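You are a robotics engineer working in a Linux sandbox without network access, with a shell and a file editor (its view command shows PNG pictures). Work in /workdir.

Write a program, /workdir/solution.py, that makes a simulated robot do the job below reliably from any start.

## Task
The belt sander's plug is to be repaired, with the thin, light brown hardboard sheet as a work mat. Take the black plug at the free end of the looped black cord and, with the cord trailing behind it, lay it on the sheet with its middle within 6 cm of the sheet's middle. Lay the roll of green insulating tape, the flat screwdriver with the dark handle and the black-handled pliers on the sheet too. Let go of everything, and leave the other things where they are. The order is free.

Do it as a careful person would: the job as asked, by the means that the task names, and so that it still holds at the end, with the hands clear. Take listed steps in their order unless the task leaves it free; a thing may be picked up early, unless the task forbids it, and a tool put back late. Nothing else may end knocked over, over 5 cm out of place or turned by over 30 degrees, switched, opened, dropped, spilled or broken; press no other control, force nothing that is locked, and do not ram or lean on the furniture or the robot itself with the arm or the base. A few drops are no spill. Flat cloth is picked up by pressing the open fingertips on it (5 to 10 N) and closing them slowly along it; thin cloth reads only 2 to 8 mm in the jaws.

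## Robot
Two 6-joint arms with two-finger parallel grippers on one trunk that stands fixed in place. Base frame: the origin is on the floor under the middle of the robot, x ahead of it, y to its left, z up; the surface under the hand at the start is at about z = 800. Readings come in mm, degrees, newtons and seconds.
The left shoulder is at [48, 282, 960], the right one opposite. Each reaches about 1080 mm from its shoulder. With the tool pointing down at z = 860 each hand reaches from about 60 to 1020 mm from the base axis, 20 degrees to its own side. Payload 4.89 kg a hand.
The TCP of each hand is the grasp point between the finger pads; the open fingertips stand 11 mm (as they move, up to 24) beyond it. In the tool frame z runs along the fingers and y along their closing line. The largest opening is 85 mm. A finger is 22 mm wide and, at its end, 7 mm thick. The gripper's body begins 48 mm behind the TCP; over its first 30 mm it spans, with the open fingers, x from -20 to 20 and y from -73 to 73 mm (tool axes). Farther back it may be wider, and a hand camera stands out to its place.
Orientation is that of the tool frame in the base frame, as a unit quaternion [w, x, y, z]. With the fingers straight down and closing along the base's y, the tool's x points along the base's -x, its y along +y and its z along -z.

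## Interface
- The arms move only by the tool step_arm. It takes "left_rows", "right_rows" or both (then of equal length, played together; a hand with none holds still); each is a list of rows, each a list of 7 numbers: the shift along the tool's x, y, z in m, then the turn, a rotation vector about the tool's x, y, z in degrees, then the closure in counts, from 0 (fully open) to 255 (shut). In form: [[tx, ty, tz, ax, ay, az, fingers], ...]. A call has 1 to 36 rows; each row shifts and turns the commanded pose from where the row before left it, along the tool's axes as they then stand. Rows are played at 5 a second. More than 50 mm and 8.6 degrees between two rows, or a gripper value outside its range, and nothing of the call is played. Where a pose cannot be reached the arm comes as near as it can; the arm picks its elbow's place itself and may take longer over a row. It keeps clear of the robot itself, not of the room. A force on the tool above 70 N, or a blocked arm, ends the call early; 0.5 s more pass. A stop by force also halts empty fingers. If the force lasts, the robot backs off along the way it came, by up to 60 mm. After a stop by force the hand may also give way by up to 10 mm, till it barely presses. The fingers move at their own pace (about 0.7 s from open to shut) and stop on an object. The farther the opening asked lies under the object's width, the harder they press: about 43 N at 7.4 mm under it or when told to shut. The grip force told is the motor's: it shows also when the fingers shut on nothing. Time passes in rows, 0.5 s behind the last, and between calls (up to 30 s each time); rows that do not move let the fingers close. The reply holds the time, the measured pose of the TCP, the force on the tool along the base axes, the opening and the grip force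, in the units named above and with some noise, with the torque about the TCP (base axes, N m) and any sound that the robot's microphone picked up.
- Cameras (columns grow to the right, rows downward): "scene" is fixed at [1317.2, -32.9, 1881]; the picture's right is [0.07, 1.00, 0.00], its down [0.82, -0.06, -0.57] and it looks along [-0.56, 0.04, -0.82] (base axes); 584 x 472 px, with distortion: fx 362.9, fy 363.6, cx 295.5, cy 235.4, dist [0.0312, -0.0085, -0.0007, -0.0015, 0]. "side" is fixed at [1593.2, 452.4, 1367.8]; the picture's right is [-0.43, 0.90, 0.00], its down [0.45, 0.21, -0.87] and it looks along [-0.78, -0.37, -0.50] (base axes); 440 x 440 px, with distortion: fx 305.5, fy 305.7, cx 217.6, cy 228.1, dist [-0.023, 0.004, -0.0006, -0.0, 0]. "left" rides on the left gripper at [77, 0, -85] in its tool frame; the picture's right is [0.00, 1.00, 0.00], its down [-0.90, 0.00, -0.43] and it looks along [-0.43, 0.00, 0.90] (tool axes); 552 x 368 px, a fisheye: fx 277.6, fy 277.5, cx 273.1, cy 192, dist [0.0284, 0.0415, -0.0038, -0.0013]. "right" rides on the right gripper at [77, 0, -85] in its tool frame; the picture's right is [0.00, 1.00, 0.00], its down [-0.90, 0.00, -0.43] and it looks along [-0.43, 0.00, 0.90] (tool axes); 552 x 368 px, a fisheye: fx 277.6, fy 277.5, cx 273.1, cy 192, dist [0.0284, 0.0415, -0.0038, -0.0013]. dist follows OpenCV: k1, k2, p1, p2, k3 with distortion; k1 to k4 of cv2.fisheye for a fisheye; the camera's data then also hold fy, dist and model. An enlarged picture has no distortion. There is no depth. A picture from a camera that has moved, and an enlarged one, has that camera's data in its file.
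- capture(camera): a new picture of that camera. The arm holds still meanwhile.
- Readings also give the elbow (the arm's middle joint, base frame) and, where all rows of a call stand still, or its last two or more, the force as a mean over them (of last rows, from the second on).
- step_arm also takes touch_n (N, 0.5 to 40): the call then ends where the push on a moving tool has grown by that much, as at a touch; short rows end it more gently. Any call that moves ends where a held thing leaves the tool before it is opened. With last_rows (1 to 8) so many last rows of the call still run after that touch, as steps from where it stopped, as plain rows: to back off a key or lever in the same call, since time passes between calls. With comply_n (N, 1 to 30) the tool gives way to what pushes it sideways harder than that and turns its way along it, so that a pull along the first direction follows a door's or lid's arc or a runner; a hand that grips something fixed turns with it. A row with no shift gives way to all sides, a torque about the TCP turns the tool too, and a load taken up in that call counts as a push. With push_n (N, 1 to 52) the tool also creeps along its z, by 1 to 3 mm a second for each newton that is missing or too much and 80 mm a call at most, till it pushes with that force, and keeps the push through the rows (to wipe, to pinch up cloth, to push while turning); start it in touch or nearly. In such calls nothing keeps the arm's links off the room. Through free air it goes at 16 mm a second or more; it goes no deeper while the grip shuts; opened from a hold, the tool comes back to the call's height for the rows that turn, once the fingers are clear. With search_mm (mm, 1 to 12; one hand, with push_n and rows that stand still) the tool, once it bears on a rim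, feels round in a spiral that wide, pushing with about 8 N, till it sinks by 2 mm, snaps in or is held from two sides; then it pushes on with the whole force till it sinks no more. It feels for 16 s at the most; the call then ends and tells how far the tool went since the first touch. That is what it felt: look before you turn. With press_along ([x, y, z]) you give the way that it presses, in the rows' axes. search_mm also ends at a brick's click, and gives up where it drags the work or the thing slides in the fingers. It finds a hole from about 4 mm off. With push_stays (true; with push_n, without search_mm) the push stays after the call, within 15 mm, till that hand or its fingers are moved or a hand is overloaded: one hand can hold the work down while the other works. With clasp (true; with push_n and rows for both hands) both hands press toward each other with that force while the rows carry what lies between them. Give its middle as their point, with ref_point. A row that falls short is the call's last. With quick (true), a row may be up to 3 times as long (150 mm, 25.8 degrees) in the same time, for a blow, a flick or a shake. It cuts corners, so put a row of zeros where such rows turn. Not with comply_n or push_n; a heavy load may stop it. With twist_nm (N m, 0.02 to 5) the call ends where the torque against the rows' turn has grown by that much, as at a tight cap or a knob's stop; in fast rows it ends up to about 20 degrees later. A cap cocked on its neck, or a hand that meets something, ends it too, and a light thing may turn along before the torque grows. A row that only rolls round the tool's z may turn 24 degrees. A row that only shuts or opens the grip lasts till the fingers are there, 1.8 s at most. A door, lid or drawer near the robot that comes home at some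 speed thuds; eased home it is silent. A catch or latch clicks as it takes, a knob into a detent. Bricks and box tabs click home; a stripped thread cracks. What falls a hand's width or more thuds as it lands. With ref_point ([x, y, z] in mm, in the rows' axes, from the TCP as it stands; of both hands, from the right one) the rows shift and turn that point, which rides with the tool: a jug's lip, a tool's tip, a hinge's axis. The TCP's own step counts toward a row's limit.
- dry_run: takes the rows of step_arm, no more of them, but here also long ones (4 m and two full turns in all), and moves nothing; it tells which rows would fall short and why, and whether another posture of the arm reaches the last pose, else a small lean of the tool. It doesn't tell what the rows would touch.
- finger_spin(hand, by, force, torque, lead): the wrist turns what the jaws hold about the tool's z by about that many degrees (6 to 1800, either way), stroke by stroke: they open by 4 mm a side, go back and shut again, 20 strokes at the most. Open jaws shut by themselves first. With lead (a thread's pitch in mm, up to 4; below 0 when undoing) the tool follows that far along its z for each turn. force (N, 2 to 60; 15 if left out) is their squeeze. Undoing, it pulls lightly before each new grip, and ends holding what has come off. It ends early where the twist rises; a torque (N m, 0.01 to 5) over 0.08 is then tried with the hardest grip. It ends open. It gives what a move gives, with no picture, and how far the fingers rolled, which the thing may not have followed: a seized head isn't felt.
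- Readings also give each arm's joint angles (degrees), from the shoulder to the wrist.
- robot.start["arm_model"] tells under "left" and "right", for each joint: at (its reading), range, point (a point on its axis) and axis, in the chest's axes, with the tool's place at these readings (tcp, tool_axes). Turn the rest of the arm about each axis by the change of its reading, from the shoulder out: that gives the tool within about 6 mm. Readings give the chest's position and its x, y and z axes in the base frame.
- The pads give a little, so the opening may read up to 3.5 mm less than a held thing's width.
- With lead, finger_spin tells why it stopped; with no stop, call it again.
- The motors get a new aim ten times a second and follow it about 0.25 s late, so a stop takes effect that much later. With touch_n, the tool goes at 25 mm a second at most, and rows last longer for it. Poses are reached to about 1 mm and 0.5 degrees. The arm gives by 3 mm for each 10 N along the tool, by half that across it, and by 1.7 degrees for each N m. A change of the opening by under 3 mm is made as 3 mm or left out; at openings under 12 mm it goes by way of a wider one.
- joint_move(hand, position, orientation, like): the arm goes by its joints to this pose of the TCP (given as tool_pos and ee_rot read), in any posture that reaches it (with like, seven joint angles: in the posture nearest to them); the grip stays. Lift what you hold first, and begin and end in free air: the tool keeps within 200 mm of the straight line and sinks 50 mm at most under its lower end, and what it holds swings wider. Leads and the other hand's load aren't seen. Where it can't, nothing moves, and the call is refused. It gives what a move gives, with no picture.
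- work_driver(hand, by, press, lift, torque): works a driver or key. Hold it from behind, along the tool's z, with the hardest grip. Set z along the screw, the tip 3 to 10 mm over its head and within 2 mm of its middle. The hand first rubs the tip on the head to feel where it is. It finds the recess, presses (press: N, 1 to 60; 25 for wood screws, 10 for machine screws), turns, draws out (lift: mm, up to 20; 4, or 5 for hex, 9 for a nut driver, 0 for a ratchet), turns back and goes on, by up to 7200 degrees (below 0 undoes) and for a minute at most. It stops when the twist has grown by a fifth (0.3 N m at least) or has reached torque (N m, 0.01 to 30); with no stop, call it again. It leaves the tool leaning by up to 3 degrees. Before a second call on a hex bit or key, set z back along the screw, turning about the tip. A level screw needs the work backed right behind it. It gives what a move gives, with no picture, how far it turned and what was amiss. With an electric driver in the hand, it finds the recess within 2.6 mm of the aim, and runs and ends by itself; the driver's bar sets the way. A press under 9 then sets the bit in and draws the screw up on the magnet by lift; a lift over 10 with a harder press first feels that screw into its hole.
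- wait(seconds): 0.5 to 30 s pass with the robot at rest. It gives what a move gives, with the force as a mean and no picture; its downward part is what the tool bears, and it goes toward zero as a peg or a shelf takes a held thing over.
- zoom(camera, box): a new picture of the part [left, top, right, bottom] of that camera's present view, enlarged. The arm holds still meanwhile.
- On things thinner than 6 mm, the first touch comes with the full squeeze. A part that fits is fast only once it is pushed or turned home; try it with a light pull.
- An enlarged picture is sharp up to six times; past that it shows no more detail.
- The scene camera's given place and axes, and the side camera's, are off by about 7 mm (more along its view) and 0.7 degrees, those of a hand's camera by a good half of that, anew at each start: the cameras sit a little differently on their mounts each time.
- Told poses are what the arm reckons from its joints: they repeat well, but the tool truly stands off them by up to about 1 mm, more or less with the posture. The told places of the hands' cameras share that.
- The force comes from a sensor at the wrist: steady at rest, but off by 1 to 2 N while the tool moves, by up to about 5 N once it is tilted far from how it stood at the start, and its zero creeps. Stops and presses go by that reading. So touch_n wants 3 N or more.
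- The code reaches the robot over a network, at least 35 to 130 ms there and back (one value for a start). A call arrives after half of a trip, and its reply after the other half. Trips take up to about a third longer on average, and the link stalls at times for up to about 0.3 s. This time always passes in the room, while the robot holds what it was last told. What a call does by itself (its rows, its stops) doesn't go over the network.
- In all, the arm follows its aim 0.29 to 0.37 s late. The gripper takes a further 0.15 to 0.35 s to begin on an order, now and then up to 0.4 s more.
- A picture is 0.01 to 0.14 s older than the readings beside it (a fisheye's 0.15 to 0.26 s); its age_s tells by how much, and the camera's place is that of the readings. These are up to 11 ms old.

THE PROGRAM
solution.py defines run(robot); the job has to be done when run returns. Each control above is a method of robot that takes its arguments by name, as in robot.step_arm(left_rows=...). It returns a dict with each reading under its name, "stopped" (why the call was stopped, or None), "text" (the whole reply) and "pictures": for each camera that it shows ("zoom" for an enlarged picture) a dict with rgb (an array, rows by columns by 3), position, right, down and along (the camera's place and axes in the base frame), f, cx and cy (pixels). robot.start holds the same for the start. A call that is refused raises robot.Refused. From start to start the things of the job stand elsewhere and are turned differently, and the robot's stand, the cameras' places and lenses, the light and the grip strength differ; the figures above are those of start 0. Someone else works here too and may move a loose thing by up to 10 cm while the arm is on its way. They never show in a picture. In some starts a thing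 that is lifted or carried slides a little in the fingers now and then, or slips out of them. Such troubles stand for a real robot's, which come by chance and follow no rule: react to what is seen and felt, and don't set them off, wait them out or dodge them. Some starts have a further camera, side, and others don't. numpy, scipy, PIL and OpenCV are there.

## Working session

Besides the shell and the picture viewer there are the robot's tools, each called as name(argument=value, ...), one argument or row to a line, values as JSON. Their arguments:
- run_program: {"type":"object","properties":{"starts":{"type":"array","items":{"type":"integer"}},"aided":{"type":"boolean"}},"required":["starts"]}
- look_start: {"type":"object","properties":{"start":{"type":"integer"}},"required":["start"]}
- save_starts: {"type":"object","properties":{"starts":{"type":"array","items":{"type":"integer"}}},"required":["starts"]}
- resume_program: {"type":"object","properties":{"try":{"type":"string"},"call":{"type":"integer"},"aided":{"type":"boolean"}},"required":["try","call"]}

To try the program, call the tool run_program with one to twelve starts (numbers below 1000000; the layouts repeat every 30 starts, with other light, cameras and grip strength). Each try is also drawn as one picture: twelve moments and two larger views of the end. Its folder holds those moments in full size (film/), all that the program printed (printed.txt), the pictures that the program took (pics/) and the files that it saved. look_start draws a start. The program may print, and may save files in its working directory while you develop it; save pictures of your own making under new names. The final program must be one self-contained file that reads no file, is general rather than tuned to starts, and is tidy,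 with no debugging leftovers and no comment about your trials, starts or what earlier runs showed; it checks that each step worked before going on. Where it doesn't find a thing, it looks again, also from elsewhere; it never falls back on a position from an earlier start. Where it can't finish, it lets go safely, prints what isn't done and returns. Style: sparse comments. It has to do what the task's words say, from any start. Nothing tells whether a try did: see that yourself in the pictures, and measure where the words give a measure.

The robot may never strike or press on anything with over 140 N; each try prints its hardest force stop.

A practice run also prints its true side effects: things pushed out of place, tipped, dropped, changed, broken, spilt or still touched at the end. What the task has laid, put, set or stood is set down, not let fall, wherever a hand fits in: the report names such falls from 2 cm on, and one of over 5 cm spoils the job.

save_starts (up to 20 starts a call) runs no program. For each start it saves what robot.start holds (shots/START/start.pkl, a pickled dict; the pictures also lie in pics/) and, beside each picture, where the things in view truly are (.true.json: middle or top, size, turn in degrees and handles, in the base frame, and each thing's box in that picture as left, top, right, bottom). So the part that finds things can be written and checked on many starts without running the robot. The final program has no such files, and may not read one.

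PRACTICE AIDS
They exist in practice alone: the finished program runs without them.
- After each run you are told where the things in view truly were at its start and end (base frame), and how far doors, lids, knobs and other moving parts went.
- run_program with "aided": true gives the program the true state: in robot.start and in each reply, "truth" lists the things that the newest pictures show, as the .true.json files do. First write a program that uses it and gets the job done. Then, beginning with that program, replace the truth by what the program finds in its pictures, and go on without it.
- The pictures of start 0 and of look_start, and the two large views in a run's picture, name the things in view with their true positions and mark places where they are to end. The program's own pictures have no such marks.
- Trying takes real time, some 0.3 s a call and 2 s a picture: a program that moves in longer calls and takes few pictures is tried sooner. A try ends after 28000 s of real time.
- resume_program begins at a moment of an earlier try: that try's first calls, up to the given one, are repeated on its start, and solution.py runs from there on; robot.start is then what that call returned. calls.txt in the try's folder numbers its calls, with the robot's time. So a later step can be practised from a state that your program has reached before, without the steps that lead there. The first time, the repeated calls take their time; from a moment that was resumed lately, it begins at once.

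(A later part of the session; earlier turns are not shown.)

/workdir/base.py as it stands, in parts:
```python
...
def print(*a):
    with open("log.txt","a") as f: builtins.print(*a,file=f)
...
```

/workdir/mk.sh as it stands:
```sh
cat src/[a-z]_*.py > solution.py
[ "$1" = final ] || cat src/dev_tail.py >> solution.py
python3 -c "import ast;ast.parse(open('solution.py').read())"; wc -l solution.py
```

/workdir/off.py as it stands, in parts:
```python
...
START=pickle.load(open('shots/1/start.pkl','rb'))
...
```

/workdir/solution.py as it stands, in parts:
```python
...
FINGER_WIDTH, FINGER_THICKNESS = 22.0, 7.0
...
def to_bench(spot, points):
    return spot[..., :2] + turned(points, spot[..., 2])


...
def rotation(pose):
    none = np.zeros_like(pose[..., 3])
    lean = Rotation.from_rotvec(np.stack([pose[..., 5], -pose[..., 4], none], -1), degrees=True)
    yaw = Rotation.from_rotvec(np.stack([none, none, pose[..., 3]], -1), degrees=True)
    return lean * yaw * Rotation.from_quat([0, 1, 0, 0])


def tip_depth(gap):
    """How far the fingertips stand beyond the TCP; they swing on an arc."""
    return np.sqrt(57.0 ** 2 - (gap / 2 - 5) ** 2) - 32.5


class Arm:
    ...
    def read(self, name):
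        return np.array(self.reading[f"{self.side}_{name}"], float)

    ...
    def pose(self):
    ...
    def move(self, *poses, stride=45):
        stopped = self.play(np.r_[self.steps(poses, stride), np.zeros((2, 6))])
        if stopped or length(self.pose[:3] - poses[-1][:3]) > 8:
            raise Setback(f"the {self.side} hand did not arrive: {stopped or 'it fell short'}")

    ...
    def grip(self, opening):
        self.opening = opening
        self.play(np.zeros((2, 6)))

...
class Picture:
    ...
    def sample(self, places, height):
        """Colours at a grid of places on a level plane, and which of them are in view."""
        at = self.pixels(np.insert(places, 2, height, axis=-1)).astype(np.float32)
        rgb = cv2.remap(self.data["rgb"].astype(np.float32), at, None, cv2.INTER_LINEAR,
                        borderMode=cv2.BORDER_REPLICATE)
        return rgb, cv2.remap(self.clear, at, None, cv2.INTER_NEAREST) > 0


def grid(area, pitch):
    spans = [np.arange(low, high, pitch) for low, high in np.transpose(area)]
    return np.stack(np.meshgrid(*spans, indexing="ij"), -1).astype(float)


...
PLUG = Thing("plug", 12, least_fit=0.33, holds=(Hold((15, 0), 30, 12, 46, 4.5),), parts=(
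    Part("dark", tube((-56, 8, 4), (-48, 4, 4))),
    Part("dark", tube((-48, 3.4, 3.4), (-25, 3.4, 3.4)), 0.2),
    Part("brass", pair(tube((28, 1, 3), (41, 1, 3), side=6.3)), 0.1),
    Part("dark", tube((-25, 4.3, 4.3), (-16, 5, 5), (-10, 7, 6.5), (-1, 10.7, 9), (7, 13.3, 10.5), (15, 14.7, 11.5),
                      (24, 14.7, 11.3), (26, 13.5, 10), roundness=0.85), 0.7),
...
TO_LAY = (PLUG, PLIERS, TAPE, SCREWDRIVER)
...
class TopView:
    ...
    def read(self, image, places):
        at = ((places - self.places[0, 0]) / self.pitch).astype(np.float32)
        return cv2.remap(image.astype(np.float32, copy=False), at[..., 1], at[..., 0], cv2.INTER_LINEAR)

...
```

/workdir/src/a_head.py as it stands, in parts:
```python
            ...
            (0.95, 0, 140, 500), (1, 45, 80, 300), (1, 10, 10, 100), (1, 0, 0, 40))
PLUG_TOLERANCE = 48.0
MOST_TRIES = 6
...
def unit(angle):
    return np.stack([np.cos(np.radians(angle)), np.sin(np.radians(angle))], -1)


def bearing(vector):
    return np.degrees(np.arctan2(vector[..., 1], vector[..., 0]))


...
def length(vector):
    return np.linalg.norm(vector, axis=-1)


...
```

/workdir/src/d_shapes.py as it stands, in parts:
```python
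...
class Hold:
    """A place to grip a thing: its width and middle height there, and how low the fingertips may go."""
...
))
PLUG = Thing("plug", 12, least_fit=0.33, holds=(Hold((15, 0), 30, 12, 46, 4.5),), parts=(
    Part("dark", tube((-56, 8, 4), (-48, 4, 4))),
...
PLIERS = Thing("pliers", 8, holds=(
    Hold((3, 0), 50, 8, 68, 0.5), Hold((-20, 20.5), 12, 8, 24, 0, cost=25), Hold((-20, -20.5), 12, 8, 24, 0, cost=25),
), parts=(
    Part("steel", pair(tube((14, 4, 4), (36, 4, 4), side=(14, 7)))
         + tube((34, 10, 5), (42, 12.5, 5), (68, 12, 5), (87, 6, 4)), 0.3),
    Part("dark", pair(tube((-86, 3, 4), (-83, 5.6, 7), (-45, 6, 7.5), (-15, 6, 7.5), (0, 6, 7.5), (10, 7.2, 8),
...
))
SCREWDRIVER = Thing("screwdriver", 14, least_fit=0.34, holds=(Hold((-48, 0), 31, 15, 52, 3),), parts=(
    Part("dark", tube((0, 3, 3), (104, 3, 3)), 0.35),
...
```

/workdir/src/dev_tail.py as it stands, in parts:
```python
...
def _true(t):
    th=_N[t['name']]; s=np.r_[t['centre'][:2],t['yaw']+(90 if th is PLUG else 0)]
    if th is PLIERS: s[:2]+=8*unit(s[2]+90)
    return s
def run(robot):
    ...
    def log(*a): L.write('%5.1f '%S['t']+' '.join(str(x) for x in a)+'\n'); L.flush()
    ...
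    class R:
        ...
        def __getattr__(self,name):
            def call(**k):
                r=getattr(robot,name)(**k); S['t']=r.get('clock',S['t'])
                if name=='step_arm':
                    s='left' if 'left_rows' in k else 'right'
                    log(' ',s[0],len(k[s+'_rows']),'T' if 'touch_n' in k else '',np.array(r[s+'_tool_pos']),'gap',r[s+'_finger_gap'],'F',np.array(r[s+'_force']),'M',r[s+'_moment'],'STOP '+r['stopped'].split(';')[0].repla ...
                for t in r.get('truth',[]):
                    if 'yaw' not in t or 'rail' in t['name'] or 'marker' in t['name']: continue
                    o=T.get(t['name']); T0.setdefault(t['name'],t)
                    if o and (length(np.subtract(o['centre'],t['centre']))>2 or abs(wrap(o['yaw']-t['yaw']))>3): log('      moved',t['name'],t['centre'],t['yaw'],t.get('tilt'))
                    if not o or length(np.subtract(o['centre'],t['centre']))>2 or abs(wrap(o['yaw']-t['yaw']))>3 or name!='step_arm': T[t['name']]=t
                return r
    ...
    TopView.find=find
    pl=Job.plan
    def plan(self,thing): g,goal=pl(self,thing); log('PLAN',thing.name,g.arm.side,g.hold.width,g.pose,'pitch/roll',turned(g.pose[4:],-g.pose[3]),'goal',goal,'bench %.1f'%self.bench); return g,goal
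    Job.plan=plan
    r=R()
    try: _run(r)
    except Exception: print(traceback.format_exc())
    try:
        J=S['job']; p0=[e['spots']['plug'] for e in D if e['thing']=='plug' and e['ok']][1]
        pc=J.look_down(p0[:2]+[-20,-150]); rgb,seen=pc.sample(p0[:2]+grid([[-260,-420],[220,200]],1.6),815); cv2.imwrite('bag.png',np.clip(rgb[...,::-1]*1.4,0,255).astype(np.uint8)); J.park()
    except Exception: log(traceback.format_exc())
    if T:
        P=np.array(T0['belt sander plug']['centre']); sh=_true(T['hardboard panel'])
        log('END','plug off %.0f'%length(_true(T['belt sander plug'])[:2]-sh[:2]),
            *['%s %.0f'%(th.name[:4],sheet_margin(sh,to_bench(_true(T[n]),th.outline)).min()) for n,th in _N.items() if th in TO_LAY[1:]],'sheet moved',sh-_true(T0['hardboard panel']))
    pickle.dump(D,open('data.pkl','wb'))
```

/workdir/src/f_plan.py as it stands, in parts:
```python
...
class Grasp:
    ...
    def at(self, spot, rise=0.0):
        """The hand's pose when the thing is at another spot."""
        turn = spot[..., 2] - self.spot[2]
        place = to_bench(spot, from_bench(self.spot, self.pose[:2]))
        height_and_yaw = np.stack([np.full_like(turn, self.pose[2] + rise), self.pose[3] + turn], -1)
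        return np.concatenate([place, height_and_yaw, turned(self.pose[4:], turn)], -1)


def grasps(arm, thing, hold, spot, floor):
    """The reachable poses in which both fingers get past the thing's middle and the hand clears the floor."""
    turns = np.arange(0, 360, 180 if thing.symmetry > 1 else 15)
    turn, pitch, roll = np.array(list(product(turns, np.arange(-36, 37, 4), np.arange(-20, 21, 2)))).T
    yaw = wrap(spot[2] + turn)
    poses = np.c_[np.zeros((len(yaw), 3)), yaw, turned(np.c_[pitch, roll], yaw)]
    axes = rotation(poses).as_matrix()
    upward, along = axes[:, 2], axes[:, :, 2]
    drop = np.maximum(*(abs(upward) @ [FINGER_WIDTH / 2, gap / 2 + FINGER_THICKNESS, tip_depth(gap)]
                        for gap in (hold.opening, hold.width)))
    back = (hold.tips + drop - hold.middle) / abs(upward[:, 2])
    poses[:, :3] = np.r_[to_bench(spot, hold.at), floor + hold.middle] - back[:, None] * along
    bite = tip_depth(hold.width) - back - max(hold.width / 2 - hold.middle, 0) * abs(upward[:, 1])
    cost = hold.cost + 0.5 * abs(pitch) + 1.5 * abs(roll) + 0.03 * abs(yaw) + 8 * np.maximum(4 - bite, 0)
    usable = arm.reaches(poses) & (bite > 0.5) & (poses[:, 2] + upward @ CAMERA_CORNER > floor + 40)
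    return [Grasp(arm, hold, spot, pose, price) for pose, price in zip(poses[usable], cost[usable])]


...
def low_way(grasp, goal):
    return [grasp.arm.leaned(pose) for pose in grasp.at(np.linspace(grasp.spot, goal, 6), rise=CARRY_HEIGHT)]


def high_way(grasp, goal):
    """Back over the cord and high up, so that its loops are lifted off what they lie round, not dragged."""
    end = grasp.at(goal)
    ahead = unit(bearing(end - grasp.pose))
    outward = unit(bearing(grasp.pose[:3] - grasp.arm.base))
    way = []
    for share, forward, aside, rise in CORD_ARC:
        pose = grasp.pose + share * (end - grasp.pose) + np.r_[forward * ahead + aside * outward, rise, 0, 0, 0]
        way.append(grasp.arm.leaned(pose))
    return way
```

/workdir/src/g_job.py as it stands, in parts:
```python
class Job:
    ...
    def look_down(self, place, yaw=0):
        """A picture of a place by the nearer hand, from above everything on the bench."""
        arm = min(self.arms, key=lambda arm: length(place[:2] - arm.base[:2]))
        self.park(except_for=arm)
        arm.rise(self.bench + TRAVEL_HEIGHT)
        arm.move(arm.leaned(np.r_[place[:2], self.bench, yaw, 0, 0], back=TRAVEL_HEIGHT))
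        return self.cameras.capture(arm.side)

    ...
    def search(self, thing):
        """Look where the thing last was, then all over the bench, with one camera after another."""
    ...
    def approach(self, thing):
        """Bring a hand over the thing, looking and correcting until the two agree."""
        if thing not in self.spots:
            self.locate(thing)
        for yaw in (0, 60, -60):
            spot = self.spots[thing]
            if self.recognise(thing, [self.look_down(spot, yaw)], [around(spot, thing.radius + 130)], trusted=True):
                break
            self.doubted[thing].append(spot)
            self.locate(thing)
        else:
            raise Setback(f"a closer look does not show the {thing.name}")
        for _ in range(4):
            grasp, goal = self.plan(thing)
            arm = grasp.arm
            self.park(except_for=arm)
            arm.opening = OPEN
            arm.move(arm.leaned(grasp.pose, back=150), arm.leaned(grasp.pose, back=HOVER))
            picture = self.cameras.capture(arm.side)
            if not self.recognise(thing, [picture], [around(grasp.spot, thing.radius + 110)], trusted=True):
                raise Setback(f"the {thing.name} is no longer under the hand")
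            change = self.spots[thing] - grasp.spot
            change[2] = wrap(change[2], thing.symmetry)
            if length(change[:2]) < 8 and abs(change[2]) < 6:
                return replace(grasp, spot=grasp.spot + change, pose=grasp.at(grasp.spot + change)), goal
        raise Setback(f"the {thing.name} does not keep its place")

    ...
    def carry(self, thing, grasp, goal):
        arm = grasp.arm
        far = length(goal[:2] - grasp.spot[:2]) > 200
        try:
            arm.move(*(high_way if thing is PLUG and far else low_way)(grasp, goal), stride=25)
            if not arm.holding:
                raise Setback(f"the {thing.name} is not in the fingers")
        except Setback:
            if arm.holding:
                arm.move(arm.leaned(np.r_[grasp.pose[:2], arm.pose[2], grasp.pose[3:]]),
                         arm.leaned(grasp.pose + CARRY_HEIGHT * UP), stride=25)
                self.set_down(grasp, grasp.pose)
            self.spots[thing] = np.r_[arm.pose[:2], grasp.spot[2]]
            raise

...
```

View /workdir/my/a.png

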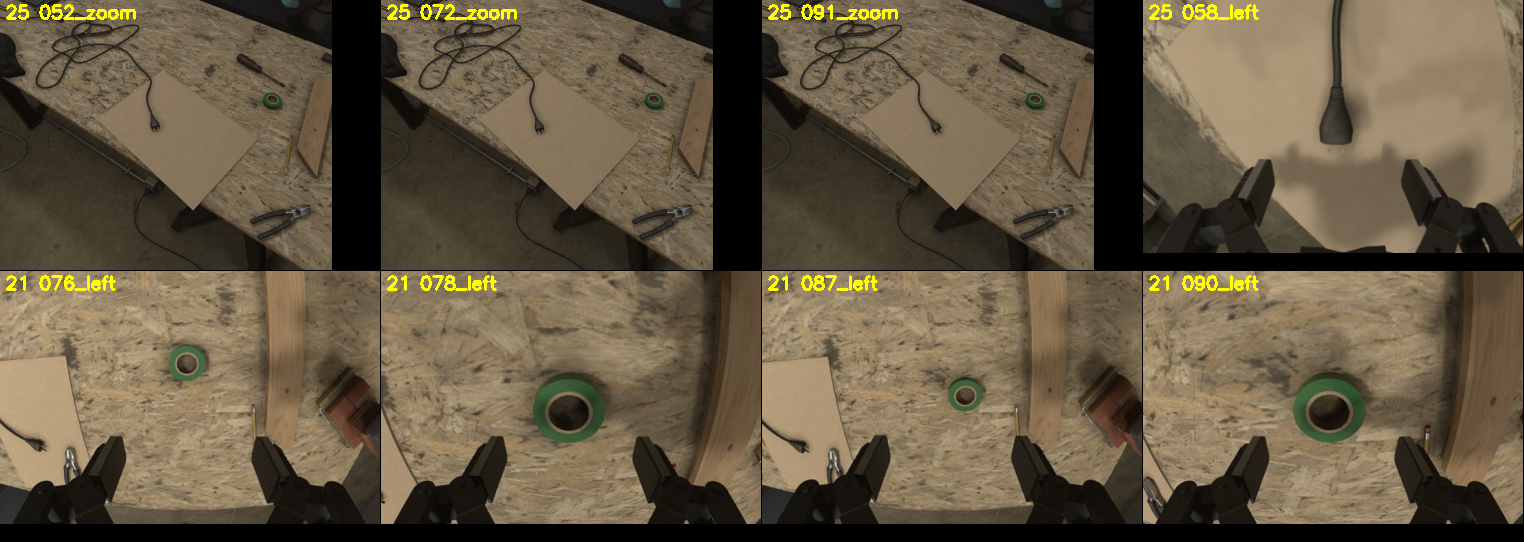

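```bash
cd /workdir && python3 - <<'E'
p='src/f_plan.py'; s=open(p).read()
s=s.replace('''def high_way(''','''def slack_way(grasp, goal):
    """Past the goal and back, so that the cord has slack and does not draw the plug away."""
    beyond = goal + np.r_[CORD_SLACK * unit(bearing(goal - grasp.spot)), 0]
    return low_way(grasp, beyond) + low_way(grasp, goal)[-1:]


def high_way(''')
open(p,'w').write(s)
p='src/a_head.py'; s=open(p).read(); s=s.replace("PLUG_TOLERANCE =","CORD_SLACK = 90.0\nPLUG_TOLERANCE ="); open(p,'w').write(s)
p='src/g_job.py'; s=open(p).read()
s=s.replace('''        arm = grasp.arm
        far = length(goal[:2] - grasp.spot[:2]) > 200
        try:
            arm.move(*(high_way if thing is PLUG and far else low_way)(grasp, goal), stride=25)
''','''        arm, way = grasp.arm, low_way
        if thing is PLUG:
            way = high_way if length(goal[:2] - grasp.spot[:2]) > 200 else slack_way
        try:
            arm.move(*way(grasp, goal), stride=25)
''')
s=s.replace('''        except Setback:
            if arm.holding:''','''        except Setback:
            arm.grip(0)
            if arm.holding:''')
open(p,'w').write(s)
p='src/dev_tail.py'; s=open(p).read()
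s=s.replace("""p0=[e['spots']['plug'] for e in D if e['thing']=='plug' and e['ok']][1]
        pc=J.look_down(p0[:2]+[-20,-150]); rgb,seen=pc.sample(p0[:2]+grid(""","""p0=_true(T0['belt sander plug']); sg=1 if p0[1]<0 else -1
        pc=J.look_down(p0[:2]+([-20,-150] if sg>0 else [-100,150])); rgb,seen=pc.sample(p0[:2]+sg*grid(""")
s=s.replace("""                    if 'yaw' not in t or""","""                    if 'bag' in t['name'] and t['centre']!=S.get('bag'): S['bag']=t['centre']; log('BAG',t['centre'])
                    if 'yaw' not in t or""")
open(p,'w').write(s)
open('src/plug_tail.py','w').write('''
_rv=Job.review
def review(self): _rv(self); self.done.update(TO_LAY[1:])
Job.review=review
''')
E
sh mk.sh; cat src/plug_tail.py >> solution.py
```

```text
997 solution.py
```

run_program(
  starts=[25,55,85,54,84],
  aided=true,
)

```text
start 25: the program ran to its end; ended at 162 s after 64 calls; force stops 0; side effects: belt sander plug was dropped, not set down; belt sander plug was let fall 9 cm into its place; picture: runs/018_start25/film.png
truly, at the start (base frame, mm): belt sander plug middle [907.0, -407.0, 812.0], turned -18.0 degrees; hardboard panel middle [883.0, 194.0, 802.0], turned -100.0 degrees; insulating tape middle [600.0, 418.0, 809.0], turned -144.0 degrees; flat screwdriver middle [490.0, 326.0, 813.0], turned 79.0 degrees; pliers middle [970.0, 604.0, 808.0], turned 143.0 degrees; short mitred rail middle [584.0, 569.0, 819.0], turned -172.0 degrees; short mitred rail middle [580.0, 573.0, 806.0], turned -172.0 degrees; pencil middle [761.0, 541.0, 804.0], turned 103.0 degrees
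truly, at the end (base frame, mm): belt sander plug middle [881.0, 183.0, 816.0], turned -35.0 degrees; hardboard panel middle [883.0, 194.0, 802.0], turned -100.0 degrees; insulating tape middle [600.0, 418.0, 809.0], turned -144.0 degrees; flat screwdriver middle [490.0, 326.0, 813.0], turned 79.0 degrees; pliers middle [970.0, 604.0, 808.0], turned 143.0 degrees; knotty offcut middle [310.0, -450.0, 806.0], turned 90.0 degrees; short mitred rail middle [584.0, 569.0, 819.0], turned -172.0 degrees; short mitred rail middle [580.0, 573.0, 806.0], turned -172.0 degrees; brad nailer middle [586.0, -771.0, 826.0], turned 0.0 degrees; claw hammer middle [276.0, 663.0, 813.0], turned 90.0 degrees; nailer trigger middle [573.0, -737.0, 829.0], slid to -0.0 (shut 0.0, open 7.0); plain offcut middle [310.0, -800.0, 807.0], turned 90.0 degrees; marker cap middle [692.0, -558.0, 809.0], turned 3.0 degrees; front paper clamp middle [669.0, 710.0, 819.0], turned to -0.0 degrees (shut 0.0, open 70.0); marker pen middle [700.0, -625.0, 808.0], turned 2.0 degrees; safety tip middle [710.0, -682.0, 823.0], slid to -0.0 (shut 0.0, open 5.0)
truly, parts that move: nailer trigger slides from 0 (shut) to 7 (open) mm: -0 at the start, -0 to -0 on the way, -0 at the end; safety tip slides from 0 (shut) to 5 (open) mm: -0 at the start, -0 to -0 on the way, -0 at the end; front paper clamp turns from 0 (shut) to 70 (open) degrees: -0 at the start, -0 to -0 on the way, -0 at the end; nailer magazine slides from 0 (shut) to 140 (open) mm: 0 at the start, 0 to 0 on the way, 0 at the end
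Setback with the plug: the right hand did not arrive: stopped in row 36 (right hand): the held thing left the tool; the commanded pose is now the measured one.
Setback with the plug: the left hand did not arrive: stopped in row 5 (left hand): the held thing left the tool; the commanded pose is now the measured one.
Everything lies on the sheet.

start 55: the program ran to its end; ended at 154 s after 60 calls; force stops 0; side effects: none; picture: runs/018_start55/film.png
truly, at the start (base frame, mm): belt sander plug middle [907.0, -407.0, 812.0], turned -18.0 degrees; hardboard panel middle [883.0, 194.0, 802.0], turned -100.0 degrees; insulating tape middle [600.0, 418.0, 809.0], turned -144.0 degrees; flat screwdriver middle [490.0, 326.0, 813.0], turned 79.0 degrees; pliers middle [970.0, 604.0, 808.0], turned 143.0 degrees; short mitred rail middle [584.0, 569.0, 819.0], turned -172.0 degrees; short mitred rail middle [580.0, 573.0, 806.0], turned -172.0 degrees; pencil middle [761.0, 541.0, 804.0], turned 103.0 degrees
truly, at the end (base frame, mm): belt sander plug middle [882.0, 194.0, 816.0], turned -34.0 degrees; hardboard panel middle [883.0, 194.0, 802.0], turned -100.0 degrees; insulating tape middle [600.0, 418.0, 809.0], turned -144.0 degrees; flat screwdriver middle [490.0, 326.0, 813.0], turned 79.0 degrees; pliers middle [970.0, 604.0, 808.0], turned 143.0 degrees; knotty offcut middle [310.0, -450.0, 806.0], turned 90.0 degrees; short mitred rail middle [584.0, 569.0, 819.0], turned -172.0 degrees; short mitred rail middle [580.0, 573.0, 806.0], turned -172.0 degrees; brad nailer middle [586.0, -771.0, 826.0], turned 0.0 degrees; nailer trigger middle [573.0, -737.0, 829.0], slid to -0.0 (shut 0.0, open 7.0); claw hammer middle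 [276.0, 663.0, 813.0], turned 90.0 degrees; plain offcut middle [310.0, -800.0, 807.0], turned 90.0 degrees; marker cap middle [692.0, -558.0, 809.0], turned 2.0 degrees; marker pen middle [700.0, -625.0, 808.0], turned 1.0 degrees; front paper clamp middle [669.0, 710.0, 819.0], turned to -0.0 degrees (shut 0.0, open 70.0); safety tip middle [710.0, -682.0, 823.0], slid to -0.0 (shut 0.0, open 5.0)
truly, parts that move: nailer trigger slides from 0 (shut) to 7 (open) mm: -0 at the start, -0 to -0 on the way, -0 at the end; safety tip slides from 0 (shut) to 5 (open) mm: -0 at the start, -0 to -0 on the way, -0 at the end; front paper clamp turns from 0 (shut) to 70 (open) degrees: -0 at the start, -0 to -0 on the way, -0 at the end; nailer magazine slides from 0 (shut) to 140 (open) mm: 0 at the start, 0 to 0 on the way, 0 at the end
Everything lies on the sheet.

start 85: the program ran to its end; ended at 156 s after 60 calls; force stops 0; side effects: none; picture: runs/018_start85/film.png
truly, at the start (base frame, mm): belt sander plug middle [907.0, -407.0, 812.0], turned -18.0 degrees; hardboard panel middle [883.0, 194.0, 802.0], turned -100.0 degrees; insulating tape middle [600.0, 418.0, 809.0], turned -144.0 degrees; flat screwdriver middle [490.0, 326.0, 813.0], turned 79.0 degrees; pliers middle [970.0, 604.0, 808.0], turned 143.0 degrees; short mitred rail middle [584.0, 569.0, 819.0], turned -172.0 degrees; short mitred rail middle [580.0, 573.0, 806.0], turned -172.0 degrees; pencil middle [761.0, 541.0, 804.0], turned 103.0 degrees; front paper clamp middle [669.0, 710.0, 819.0], turned to -0.0 degrees (shut 0.0, open 70.0); sheet sander switch middle [719.0, 813.0, 969.0], slid to 0.0 (shut 0.0, open 10.0); sheet sander middle [725.0,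 820.0, 883.0], turned -128.0 degrees; claw hammer middle [276.0, 663.0, 813.0], turned 90.0 degrees
truly, at the end (base frame, mm): belt sander plug middle [881.0, 186.0, 816.0], turned -34.0 degrees; hardboard panel middle [883.0, 194.0, 802.0], turned -100.0 degrees; insulating tape middle [600.0, 418.0, 809.0], turned -144.0 degrees; flat screwdriver middle [490.0, 326.0, 813.0], turned 79.0 degrees; pliers middle [970.0, 604.0, 808.0], turned 143.0 degrees; knotty offcut middle [310.0, -450.0, 806.0], turned 90.0 degrees; short mitred rail middle [584.0, 569.0, 819.0], turned -172.0 degrees; short mitred rail middle [580.0, 573.0, 806.0], turned -172.0 degrees; brad nailer middle [586.0, -771.0, 826.0], turned 0.0 degrees; claw hammer middle [276.0, 663.0, 813.0], turned 90.0 degrees; nailer trigger middle [573.0, -737.0, 829.0], slid to -0.0 (shut 0.0, open 7.0); plain offcut middle [310.0, -800.0, 807.0], turned 90.0 degrees; marker cap middle [692.0, -558.0, 809.0], turned 2.0 degrees; front paper clamp middle [669.0, 710.0, 819.0], turned to -0.0 degrees (shut 0.0, open 70.0); marker pen middle [700.0, -625.0, 808.0], turned 2.0 degrees; safety tip middle [710.0, -682.0, 823.0], slid to -0.0 (shut 0.0, open 5.0)
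truly, parts that move: front paper clamp turns from 0 (shut) to 70 (open) degrees: -0 at the start, -0 to -0 on the way, -0 at the end; sheet sander switch slides from 0 (shut) to 10 (open) mm: 0 at the start, 0 to 0 on the way, 0 at the end; nailer trigger slides from 0 (shut) to 7 (open) mm: -0 at the start, -0 to -0 on the way, -0 at the end; safety tip slides from 0 (shut) to 5 (open) mm: -0 at the start, -0 to -0 on the way, -0 at the end; nailer magazine slides from 0 (shut) to 140 (open) mm: 0 at the start, 0 to 0 on the way, 0 at the end
Everything lies on the sheet.

start 54: the program ran to its end; ended at 114 s after 44 calls; force stops 0; side effects: none; picture: runs/018_start54/film.png
truly, at the start (base frame, mm): belt sander plug middle [443.0, 457.0, 812.0], turned 162.0 degrees; hardboard panel middle [576.0, 1.0, 802.0], turned -85.0 degrees; insulating tape middle [789.0, -378.0, 809.0], turned -172.0 degrees; flat screwdriver middle [933.0, 72.0, 813.0], turned 153.0 degrees; pliers middle [569.0, -331.0, 808.0], turned -60.0 degrees; pencil middle [589.0, -491.0, 804.0], turned -77.0 degrees; belt sander cord middle [560.0, 531.0, 808.0]
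truly, at the end (base frame, mm): belt sander plug middle [573.0, -2.0, 816.0], turned 157.0 degrees; hardboard panel middle [576.0, 1.0, 802.0], turned -85.0 degrees; insulating tape middle [789.0, -378.0, 809.0], turned -172.0 degrees; flat screwdriver middle [933.0, 72.0, 813.0], turned 153.0 degrees; pliers middle [569.0, -331.0, 808.0], turned -60.0 degrees; black dust bag middle [372.0, 640.0, 819.0]; pencil middle [589.0, -491.0, 804.0], turned -77.0 degrees; sheet sander switch middle [631.0, -763.0, 969.0], slid to 0.0 (shut 0.0, open 10.0); belt sander cord middle [621.0, 415.0, 811.0]; marker cap middle [659.0, 608.0, 809.0], turned 178.0 degrees; sheet sander middle [625.0, -770.0, 883.0], turned 52.0 degrees; marker pen middle [651.0, 675.0, 808.0], turned 177.0 degrees; front paper clamp middle [681.0, -660.0, 819.0], turned to -0.0 degrees (shut 0.0, open 70.0); safety tip middle [640.0, 732.0, 823.0], slid to -0.0 (shut 0.0, open 5.0); rear paper clamp middle [569.0, -803.0, 819.0], turned to -0.0 degrees (shut 0.0, open 70.0)
truly, parts that move: sheet sander switch slides from 0 (shut) to 10 (open) mm: 0 at the start, 0 to 0 on the way, 0 at the end; front paper clamp turns from 0 (shut) to 70 (open) degrees: -0 at the start, -0 to -0 on the way, -0 at the end; rear paper clamp turns from 0 (shut) to 70 (open) degrees: -0 at the start, -0 to -0 on the way, -0 at the end; safety tip slides from 0 (shut) to 5 (open) mm: -0 at the start, -0 to -0 on the way, -0 at the end
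Everything lies on the sheet.

start 84: the program ran to its end; ended at 113 s after 44 calls; force stops 0; side effects: none; picture: runs/018_start84/film.png
truly, at the start (base frame, mm): belt sander plug middle [443.0, 457.0, 812.0], turned 162.0 degrees; hardboard panel middle [576.0, 1.0, 802.0], turned -85.0 degrees; insulating tape middle [789.0, -378.0, 809.0], turned -172.0 degrees; flat screwdriver middle [933.0, 72.0, 813.0], turned 153.0 degrees; pliers middle [569.0, -331.0, 808.0], turned -60.0 degrees; pencil middle [589.0, -491.0, 804.0], turned -77.0 degrees; belt sander cord middle [560.0, 531.0, 808.0]; short mitred rail middle [766.0, -519.0, 819.0], turned 8.0 degrees; short mitred rail middle [770.0, -523.0, 806.0], turned 8.0 degrees; marker cap middle [659.0, 608.0, 809.0], turned 77.0 degrees
truly, at the end (base frame, mm): belt sander plug middle [576.0, -4.0, 816.0], turned 158.0 degrees; hardboard panel middle [576.0, 1.0, 802.0], turned -85.0 degrees; insulating tape middle [789.0, -378.0, 809.0], turned -172.0 degrees; flat screwdriver middle [933.0, 72.0, 813.0], turned 153.0 degrees; pliers middle [569.0, -331.0, 808.0], turned -60.0 degrees; black dust bag middle [372.0, 640.0, 819.0]; pencil middle [589.0, -491.0, 804.0], turned -77.0 degrees; sheet sander switch middle [631.0, -763.0, 969.0], slid to 0.0 (shut 0.0, open 10.0); belt sander cord middle [621.0, 415.0, 811.0]; marker cap middle [659.0, 608.0, 809.0], turned 178.0 degrees; sheet sander middle [625.0, -770.0, 883.0], turned 52.0 degrees; marker pen middle [651.0, 675.0, 808.0], turned 177.0 degrees; front paper clamp middle [681.0, -660.0, 819.0], turned to -0.0 degrees (shut 0.0, open 70.0); safety tip middle [640.0, 732.0, 823.0], slid to -0.0 (shut 0.0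, open 5.0); rear paper clamp middle [569.0, -803.0, 819.0], turned to -0.0 degrees (shut 0.0, open 70.0)
truly, parts that move: sheet sander switch slides from 0 (shut) to 10 (open) mm: 0 at the start, 0 to 0 on the way, 0 at the end; front paper clamp turns from 0 (shut) to 70 (open) degrees: -0 at the start, -0 to -0 on the way, -0 at the end; rear paper clamp turns from 0 (shut) to 70 (open) degrees: -0 at the start, -0 to -0 on the way, -0 at the end; safety tip slides from 0 (shut) to 5 (open) mm: -0 at the start, -0 to -0 on the way, -0 at the end
Everything lies on the sheet.
```

```bash
cd /workdir && for s in 25 55; do sed -n '/PLAN plug/,$p' runs/018_start$s/log.txt | grep -v "SEE sheet" | cut -c1-165 | head -$([ $s = 25 ] && echo 30 || echo 46); echo; done; sed -n '29,35p' runs/018_start25/calls.txt | cut -c1-200; python3 rep.py 018 | head -5; grep -h BAG runs/018_*/log.txt | tr '\n' ' '
```

```text
 69.4 PLAN plug right 30 [ 908. -405.  832.   73.   10.   31.] pitch/roll [32. -0.] goal [866. 182.  73.] bench 801.3
 73.9   r 15  [ 900. -432.  878.] gap 85.2 F [-0. -0.  1.] M [-0.02, -0.06, 0.0] 
 73.9 SEE plug right 1 z910 True 0.48/0.21 [ 906. -410.   72.] err [-3.  0.  0.]
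 75.8   r 3  [ 899. -429.  870.] gap 46.4 F [ 0. -0.  1.] M [-0.03, 0.04, 0.03] 
 78.5   r 10 T [ 908. -407.  832.] gap 46.4 F [-1. -0.  1.] M [-0.04, -0.06, -0.01] 
 80.2   r 2  [ 908. -407.  832.] gap 30.0 F [-0.  0.  1.] M [-0.09, -0.02, 0.0] 
 88.0   r 36  [ 925. -292. 1411.] gap 30.0 F [-1. -1. -0.] M [0.05, -0.02, -0.01] 
 88.0       moved belt sander plug [937.0, -291.0, 1392.0] -32.0 109
 95.9   r 36  [872. 191. 912.] gap 0.0 F [-0. -0.  0.] M [0.0, -0.03, 0.0] STOP row 36 (right hand): the held thing left the tool heard: thud
 95.9       moved belt sander plug [929.0, 127.0, 816.0] -42.0 89
 97.0   r 2  [872. 191. 912.] gap 0.0 F [-1. -0.  0.] M [0.01, -0.06, -0.02] 
 97.0       moved belt sander plug [930.0, 124.0, 816.0] -43.0 88
 97.0 PRINT Setback with the plug: the right hand did not arrive: stopped in row 36 (right hand): the held thing left the tool; the commanded pose is now the measure
 99.2   r 8  [ 872.  191. 1052.] gap 0.0 F [-1. -0.  0.] M [0.02, -0.09, -0.03] 
104.2   r 21  [ 399. -519. 1099.] gap 84.8 F [-0.  0.  0.] M [-0.06, -0.01, 0.0] 
107.8   l 15  [ 873.  190. 1051.] gap 85.2 F [-0.  1. -0.] M [-0.12, -0.03, -0.01] 
107.8 SEE plug left 1 z1138 True 0.88/0.09 [930. 125.  48.] err [0. 1. 1.]
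107.8 PLAN plug left 30 [938. 134. 835.  48.   5.   6.] pitch/roll [8. 0.] goal [882. 198.  48.] bench 801.3
111.7   l 12  [931. 129. 889.] gap 85.2 F [ 0. -1. -0.] M [0.08, 0.04, 0.03] 
111.7 SEE plug left 1 z965 True 0.82/0.06 [929. 125.  47.] err [-0.  1. -0.]
113.7   l 3  [934. 129. 880.] gap 46.4 F [ 0.  0. -0.] M [0.0, 0.07, 0.01] 
116.4   l 10 T [938. 134. 835.] gap 46.4 F [ 0. -0.  0.] M [0.04, 0.05, 0.03] 
118.1   l 2  [938. 134. 835.] gap 30.8 F [-0. -1.  0.] M [0.07, -0.01, 0.02] 
119.6   l 18  [914. 172. 874.] gap 0.0 F [ 0. -0. -0.] M [0.03, 0.05, 0.0] STOP row 5 (left hand): the held thing left the tool
119.6       moved belt sander plug [939.0, 105.0, 816.0] -47.0 88
120.7   l 2  [914. 172. 874.] gap 0.0 F [ 0. -0. -0.] M [0.06, 0.03, 0.01] 
120.7 PRINT Setback with the plug: the left hand did not arrive: stopped in row 5 (left hand): the held thing left the tool; the commanded pose is now the measured o
123.4   l 10  [ 913.  172. 1051.] gap 0.0 F [-0. -0.  0.] M [0.06, -0.01, -0.01] 
125.7   l 8  [ 897.  177. 1052.] gap 0.0 F [0. 0. 0.] M [-0.05, 0.03, 0.0] 
125.7 SEE plug left 1 z1134 True 0.87/0.08 [938. 106.  44.] err [-0.  1.  1.]

 69.7 PLAN plug right 30 [ 908. -406.  832.   73.    9.   31.] pitch/roll [32.  0.] goal [864. 180.  73.] bench 801.2
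 74.2   r 15  [ 899. -435.  878.] gap 85.2 F [ 1. -1.  1.] M [0.08, 0.17, 0.14] 
 74.2 SEE plug right 1 z907 True 0.43/0.23 [ 907. -409.   73.] err [-2. -1.  1.]
 76.1   r 3  [ 901. -429.  870.] gap 46.3 F [ 1. -1.  1.] M [0.05, 0.11, 0.1] 
 78.7   r 10 T [ 909. -406.  832.] gap 46.3 F [ 1. -2.  1.] M [0.14, 0.16, 0.12] 
 80.4   r 2  [ 909. -406.  832.] gap 30.5 F [ 1. -2.  1.] M [0.17, 0.14, 0.12] 
 88.3   r 36  [ 925. -289. 1410.] gap 30.5 F [ 0. -3. -1.] M [0.35, -0.03, 0.32] 
 88.3       moved belt sander plug [935.0, -290.0, 1393.0] -34.0 105
 96.3   r 36  [873. 192. 909.] gap 30.5 F [ 1. -2.  0.] M [0.11, 0.1, 0.09] 
 96.3       moved belt sander plug [873.0, 190.0, 889.0] -19.0 90
 97.8   r 4  [867. 185. 868.] gap 30.5 F [ 1. -2.  0.] M [0.14, 0.17, 0.11] 
 97.8       moved belt sander plug [865.0, 183.0, 848.0] -18.0 87
 99.6   r 6 T [866. 183. 842.] gap 30.5 F [ 1. -1.  0.] M [0.1, 0.14, 0.12] 
 99.6       moved belt sander plug [865.0, 181.0, 822.0] -18.0 87
101.8   r 9 T [866. 184. 836.] gap 30.5 F [ 1. -2.  2.] M [0.07, 0.14, 0.09] STOP row 8 (right hand): touch
101.8       moved belt sander plug [865.0, 181.0, 816.0] -18.0 88
103.2   r 2  [866. 184. 836.] gap 46.1 F [ 1. -1.  1.] M [0.05, 0.15, 0.09] 
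103.2       moved belt sander plug [869.0, 173.0, 816.0] -23.0 88
105.1   r 6  [857. 156. 882.] gap 46.1 F [ 1. -0. -0.] M [0.1, 0.08, 0.05] 
105.1       moved belt sander plug [898.0, 126.0, 816.0] -38.0 88
107.6   r 9  [ 856.  155. 1051.] gap 46.1 F [ 1. -1.  1.] M [0.13, 0.16, 0.11] 
112.5   r 21  [ 398. -517. 1103.] gap 85.2 F [-0.  0. -0.] M [-0.01, -0.01, -0.01] 
112.5 SEE plug scene 1 z1754 True 0.83/0.00 [897. 125.  51.] err [-1. -0. -1.]
117.6   l 16  [ 880.  130. 1051.] gap 85.2 F [-0. -1.  0.] M [0.1, -0.02, 0.01] 
117.6 SEE plug left 1 z1134 True 0.89/0.10 [897. 124.  52.] err [-2. -1. -0.]
117.6 PLAN plug left 30 [907. 136. 833.  52.   0.   0.] pitch/roll [0. 0.] goal [879. 193.  52.] bench 801.2
121.5   l 12  [906. 136. 888.] gap 85.2 F [ 1. -1.  1.] M [0.14, 0.11, 0.02] 
121.5 SEE plug left 1 z976 True 0.81/0.12 [898. 124.  52.] err [-2. -1. -0.]
123.5   l 3  [907. 136. 878.] gap 46.3 F [ 0. -1.  1.] M [0.14, 0.01, 0.03] 
126.0   l 9 T [907. 136. 833.] gap 46.3 F [ 0. -1.  1.] M [0.08, 0.01, 0.01] 
127.7   l 2  [907. 136. 833.] gap 30.7 F [ 0. -1.  1.] M [0.16, -0.01, 0.01] 
132.0   l 18  [889. 204. 874.] gap 30.7 F [-0. -0.  0.] M [0.03, -0.05, 0.02] 
132.0       moved belt sander plug [881.0, 195.0, 856.0] -39.0 88
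134.1   l 7 T [889. 206. 839.] gap 30.7 F [ 0. -1.  1.] M [0.17, -0.01, 0.04] 
134.1       moved belt sander plug [881.0, 196.0, 822.0] -39.0 88
136.1   l 8 T [889. 206. 833.] gap 30.7 F [ 0. -1.  2.] M [0.12, 0.04, 0.03] STOP row 8 (left hand): touch
136.1       moved belt sander plug [881.0, 196.0, 816.0] -39.0 88
137.6   l 2  [889. 205. 833.] gap 46.1 F [ 0. -1.  1.] M [0.12, 0.06, 0.02] 
137.6       moved belt sander plug [882.0, 194.0, 816.0] -34.0 89
139.5   l 6  [889. 206. 888.] gap 46.1 F [ 0. -1.  0.] M [0.1, 0.05, 0.01] 
142.0   l 9  [ 889.  204. 1050.] gap 46.1 F [ 1. -2.  0.] M [0.21, 0.11, 0.01] 
145.7   l 15  [ 400.  520. 1099.] gap 85.2 F [ 1. -1.  1.] M [0.09, 0.13, 0.0] 
145.7 SEE plug scene 1 z1754 True 0.86/0.11 [880. 192.  55.] err [-2.  0. -1.]
145.7 PRINT Everything lies on the sheet.
150.2   r 13  [ 887. -556. 1051.] gap 85.2 F [ 0. -0.  1.] M [0.0, 0.05, 0.02] 
150.2 BAG [980.0, -590.0, 819.0]

29 78.5 s step_arm
30 80.2 s step_arm
31 88.0 s step_arm
32 95.9 s step_arm
33 97.0 s step_arm
34 99.2 s step_arm
35 104.2 s step_arm
start25 161.6 END plug off 11 plie -237 scre -267 tape -189 sheet moved [0. 0. 0.]
start54 114.4 END plug off 4 plie -186 scre -300 tape -207 sheet moved [0. 0. 0.]
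start55 153.5 END plug off 1 plie -237 scre -267 tape -189 sheet moved [0. 0. 0.]
start84 112.5 END plug off 5 plie -186 scre -300 tape -207 sheet moved [0. 0. 0.]
start85 156.4 END plug off 8 plie -237 scre -267 tape -189 sheet moved [0. 0. 0.]
 69.4 BAG [984.0, -592.0, 819.0] 158.2 BAG [981.0, -590.0, 819.0]  13.2 BAG [366.0, 642.0, 819.0] 109.6 BAG [372.0, 640.0, 819.0]  69.7 BAG [984.0, -592.0, 819.0] 150.2 BAG [980.0, -590.0, 819.0]  12.8 BAG [366.0, 642.0, 819.0] 107.8 BAG [372.0, 640.0, 819.0]  70.9 BAG [984.0, -592.0, 819.0] 153.0 BAG [980.0, -590.0, 819.0] 
```

View /workdir/my/a.png

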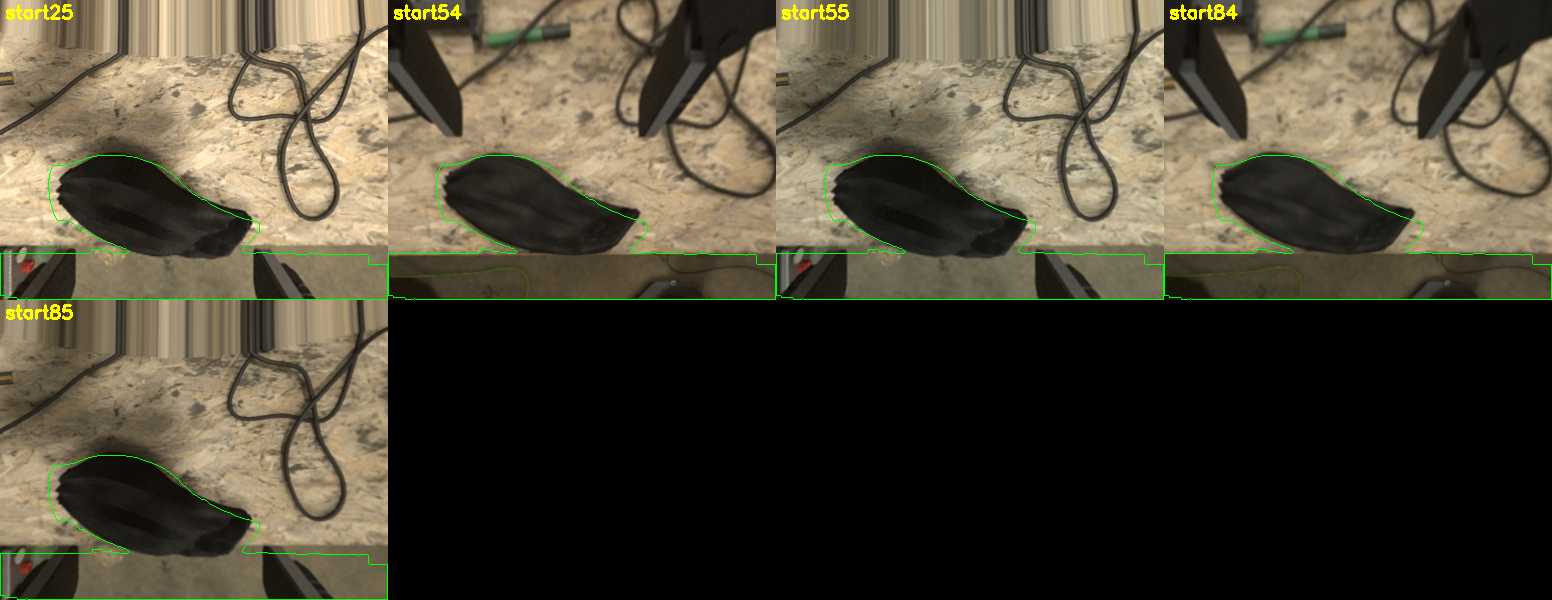

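```bash
cd /workdir && cat > slide.py <<'E'
import glob,re,sys,numpy as np,collections
R=collections.defaultdict(list)
num=lambda s:np.array([float(x) for x in s.replace(',',' ').split()])
for f in sorted(glob.glob('runs/%s_*/log.txt'%sys.argv[1])):
    st=None
    for l in open(f):
        g=re.search(r'PLAN (\w+) \w+ (\d+) \[.*?\] pitch/roll \[(.*?)\]',l)
        if g: th=g[1]; pr=num(g[3]); st='plan'
        g=re.search(r' [lr] (\d+) (T?) ?\[(.*?)\] gap (\S+)',l)
        if g:
            p=num(g[3]); gap=float(g[4])
            if st=='plan' and g[2]: st='down'; touch='STOP' in l
            elif st=='down': st='held'; p0=p; g0=gap
            elif st=='held' and 'left the tool' in l: st=None
            elif st=='held' and g[2]: st='near'
        g=re.search(r'moved .* \[(.*)\] (\S+) (\S+)',l)
        if g and st=='near':
            st=None; dz=(num(g[1])[2]-p[2])-({'plug':812,'pliers':808,'tape':809,'screwdriver':813}[th]-p0[2])
            if abs(gap-g0)<8: R[th].append((abs(pr[0]),'%s:p%d/%d g%.1f%+.1f z%+d%s'%(f.split('start')[1][:-8],*pr,g0,gap-g0,dz,' T'*touch),dz,gap-g0))
for k,v in R.items(): print(k,len(v),' | '.join(x[1] for x in sorted(v) if k=='plug' or abs(x[2])>2 or abs(x[3])>0.6))
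E
python3 slide.py '01[23568]'
```

```text
plug 42 0:p0/0 g30.8+0.0 z-2 | 11:p0/0 g30.8+0.0 z+0 | 14:p0/0 g30.7+0.0 z-3 | 15:p0/0 g30.8+0.0 z+0 | 16:p0/0 g30.7+0.0 z-2 | 30:p0/0 g30.8+0.0 z+1 | 41:p0/0 g30.9+0.0 z+0 | 43:p0/-2 g30.8+0.0 z+4 | 4:p0/0 g30.7+0.0 z-1 | 54:p0/0 g30.9+0.0 z+0 | 55:p0/0 g30.7+0.0 z+4 | 61:p0/-8 g30.7+0.0 z+3 | 62:p0/0 g30.8+0.0 z+0 | 62:p0/0 g30.8+0.0 z+4 | 65:p0/0 g30.8+0.0 z+0 | 69:p0/0 g30.9+0.0 z+3 | 78:p0/0 g30.7+0.0 z-2 | 7:p0/0 g30.8+0.0 z+0 | 84:p0/0 g30.8+0.0 z+0 | 85:p0/0 g30.8+0.0 z+4 | 78:p4/0 g30.7+0.0 z+4 | 2:p8/0 g30.8+0.0 z+0 | 3:p8/0 g30.9+0.0 z-2 | 69:p8/0 g30.9+0.0 z+0 | 13:p12/0 g30.8+0.0 z+1 | 17:p12/0 g30.8+0.0 z+1 | 5:p12/0 g30.8+0.0 z+1 | 65:p12/0 g30.8+0.0 z+3 | 9:p12/0 g30.8+0.0 z-1 | 18:p16/0 g30.8+0.0 z+1 | 19:p16/0 g30.7-0.4 z-5 | 25:p16/0 g30.8+0.0 z+4 | 47:p16/0 g30.4+0.0 z+0 | 10:p20/0 g30.4+0.0 z+0 | 6:p20/0 g30.8-0.4 z-3 | 8:p20/0 g30.8+0.0 z+0 | 1:p24/0 g29.9+0.0 z+0 | 43:p28/0 g30.0+0.0 z+0 | 12:p32/0 g30.0+0.0 z-1 | 55:p32/0 g30.5+0.0 z+0 | 85:p32/0 g30.4+0.0 z+0 | 61:p36/0 g30.4+0.0 z+1
pliers 29 
tape 29 
screwdriver 35 6:p0/0 g30.8-0.7 z+2 | 69:p4/0 g32.7+0.0 z+4 | 78:p12/0 g30.4-0.3 z+4 | 43:p-16/0 g30.5+0.0 z+4 | 61:p16/0 g30.0+0.0 z+5 | 8:p20/0 g30.8-0.8 z+4
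```

```bash
cd /workdir && python3 - <<'E'
p='src/f_plan.py'; s=open(p).read()
old=s[s.index("    back = (hold.tips"):s.index("    usable =")]
new='''    across, beside, steep = abs(upward).T
    back = (hold.tips + drop - hold.middle) / steep
    bite = tip_depth(hold.width) - back - max(hold.width / 2 - hold.middle, 0) * beside
    # A pitched pad reaches deepest at its low corner.
    aside = np.maximum(FINGER_WIDTH / 2 - bite, 0) * steep / (steep + across)
    gain = aside * across / steep
    back, bite = back - gain, bite + gain
    poses[:, :3] = (np.r_[to_bench(spot, hold.at), floor + hold.middle] - back[:, None] * along
                    + (aside * np.sign(upward[:, 0]) * (pitch != 0))[:, None] * axes[:, :, 0])
    cost = hold.cost + 0.5 * abs(pitch) + 1.5 * abs(roll) + 0.03 * abs(yaw) + 8 * np.maximum(hold.middle / 2 - bite, 0)
'''
s=s.replace(old,new); open(p,'w').write(s)
p='src/d_shapes.py'; s=open(p).read()
s=s.replace("Hold((15, 0), 30, 12, 46, 4.5)","Hold((20, 0), 30, 12, 43, 1.5)").replace("Hold((-48, 0), 31, 15, 52, 3)","Hold((-48, 0), 31, 15, 52, 2)")
open(p,'w').write(s)
E
sh mk.sh; cat src/plug_tail.py >> solution.py; cat > t.py <<'E'
exec(open('off.py').read())
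a=Arm(types.SimpleNamespace(start=START),'right')
for th in (PLUG,PLIERS):
  h=th.holds[0]
  for g in grasps(a,th,h,np.array([600,-300,0.]),800):
    if g.pose[3]==0 and g.pose[4] in(-32,0,16,32) and g.pose[5] in (0,8):
        print(th.name,g.pose[4:],'contact in pad: x, bite',(lambda c:np.array([c[0],tip_depth(h.width)-c[2]]))(rotation(g.pose).inv().apply(np.r_[600+h.at[0],-300,800+h.middle]-g.pose[:3])),'z %.1f'%g.pose[2])
E
python3 t.py
```

```text
1003 solution.py
plug [-32.   0.] contact in pad: x, bite [-3.4  7.6] z 827.4
plug [-32.   8.] contact in pad: x, bite [-5.7  5.7] z 830.0
plug [0. 0.] contact in pad: x, bite [ 0.  10.5] z 825.1
plug [16.  0.] contact in pad: x, bite [2.5 8.5] z 827.2
plug [16.  8.] contact in pad: x, bite [5.2 6.2] z 830.0
plug [32.  0.] contact in pad: x, bite [3.4 7.6] z 827.4
plug [32.  8.] contact in pad: x, bite [5.7 5.7] z 830.0
pliers [-32.   0.] contact in pad: x, bite [-5.6  5.4] z 824.0
pliers [-32.   8.] contact in pad: x, bite [-10.    3.3] z 828.0
pliers [0. 0.] contact in pad: x, bite [0.  7.5] z 821.4
pliers [16.  0.] contact in pad: x, bite [4.9 6.1] z 823.6
pliers [16.  8.] contact in pad: x, bite [10.3  3.1] z 827.8
pliers [32.  0.] contact in pad: x, bite [5.6 5.4] z 824.0
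pliers [32.  8.] contact in pad: x, bite [10.   3.3] z 828.0
```

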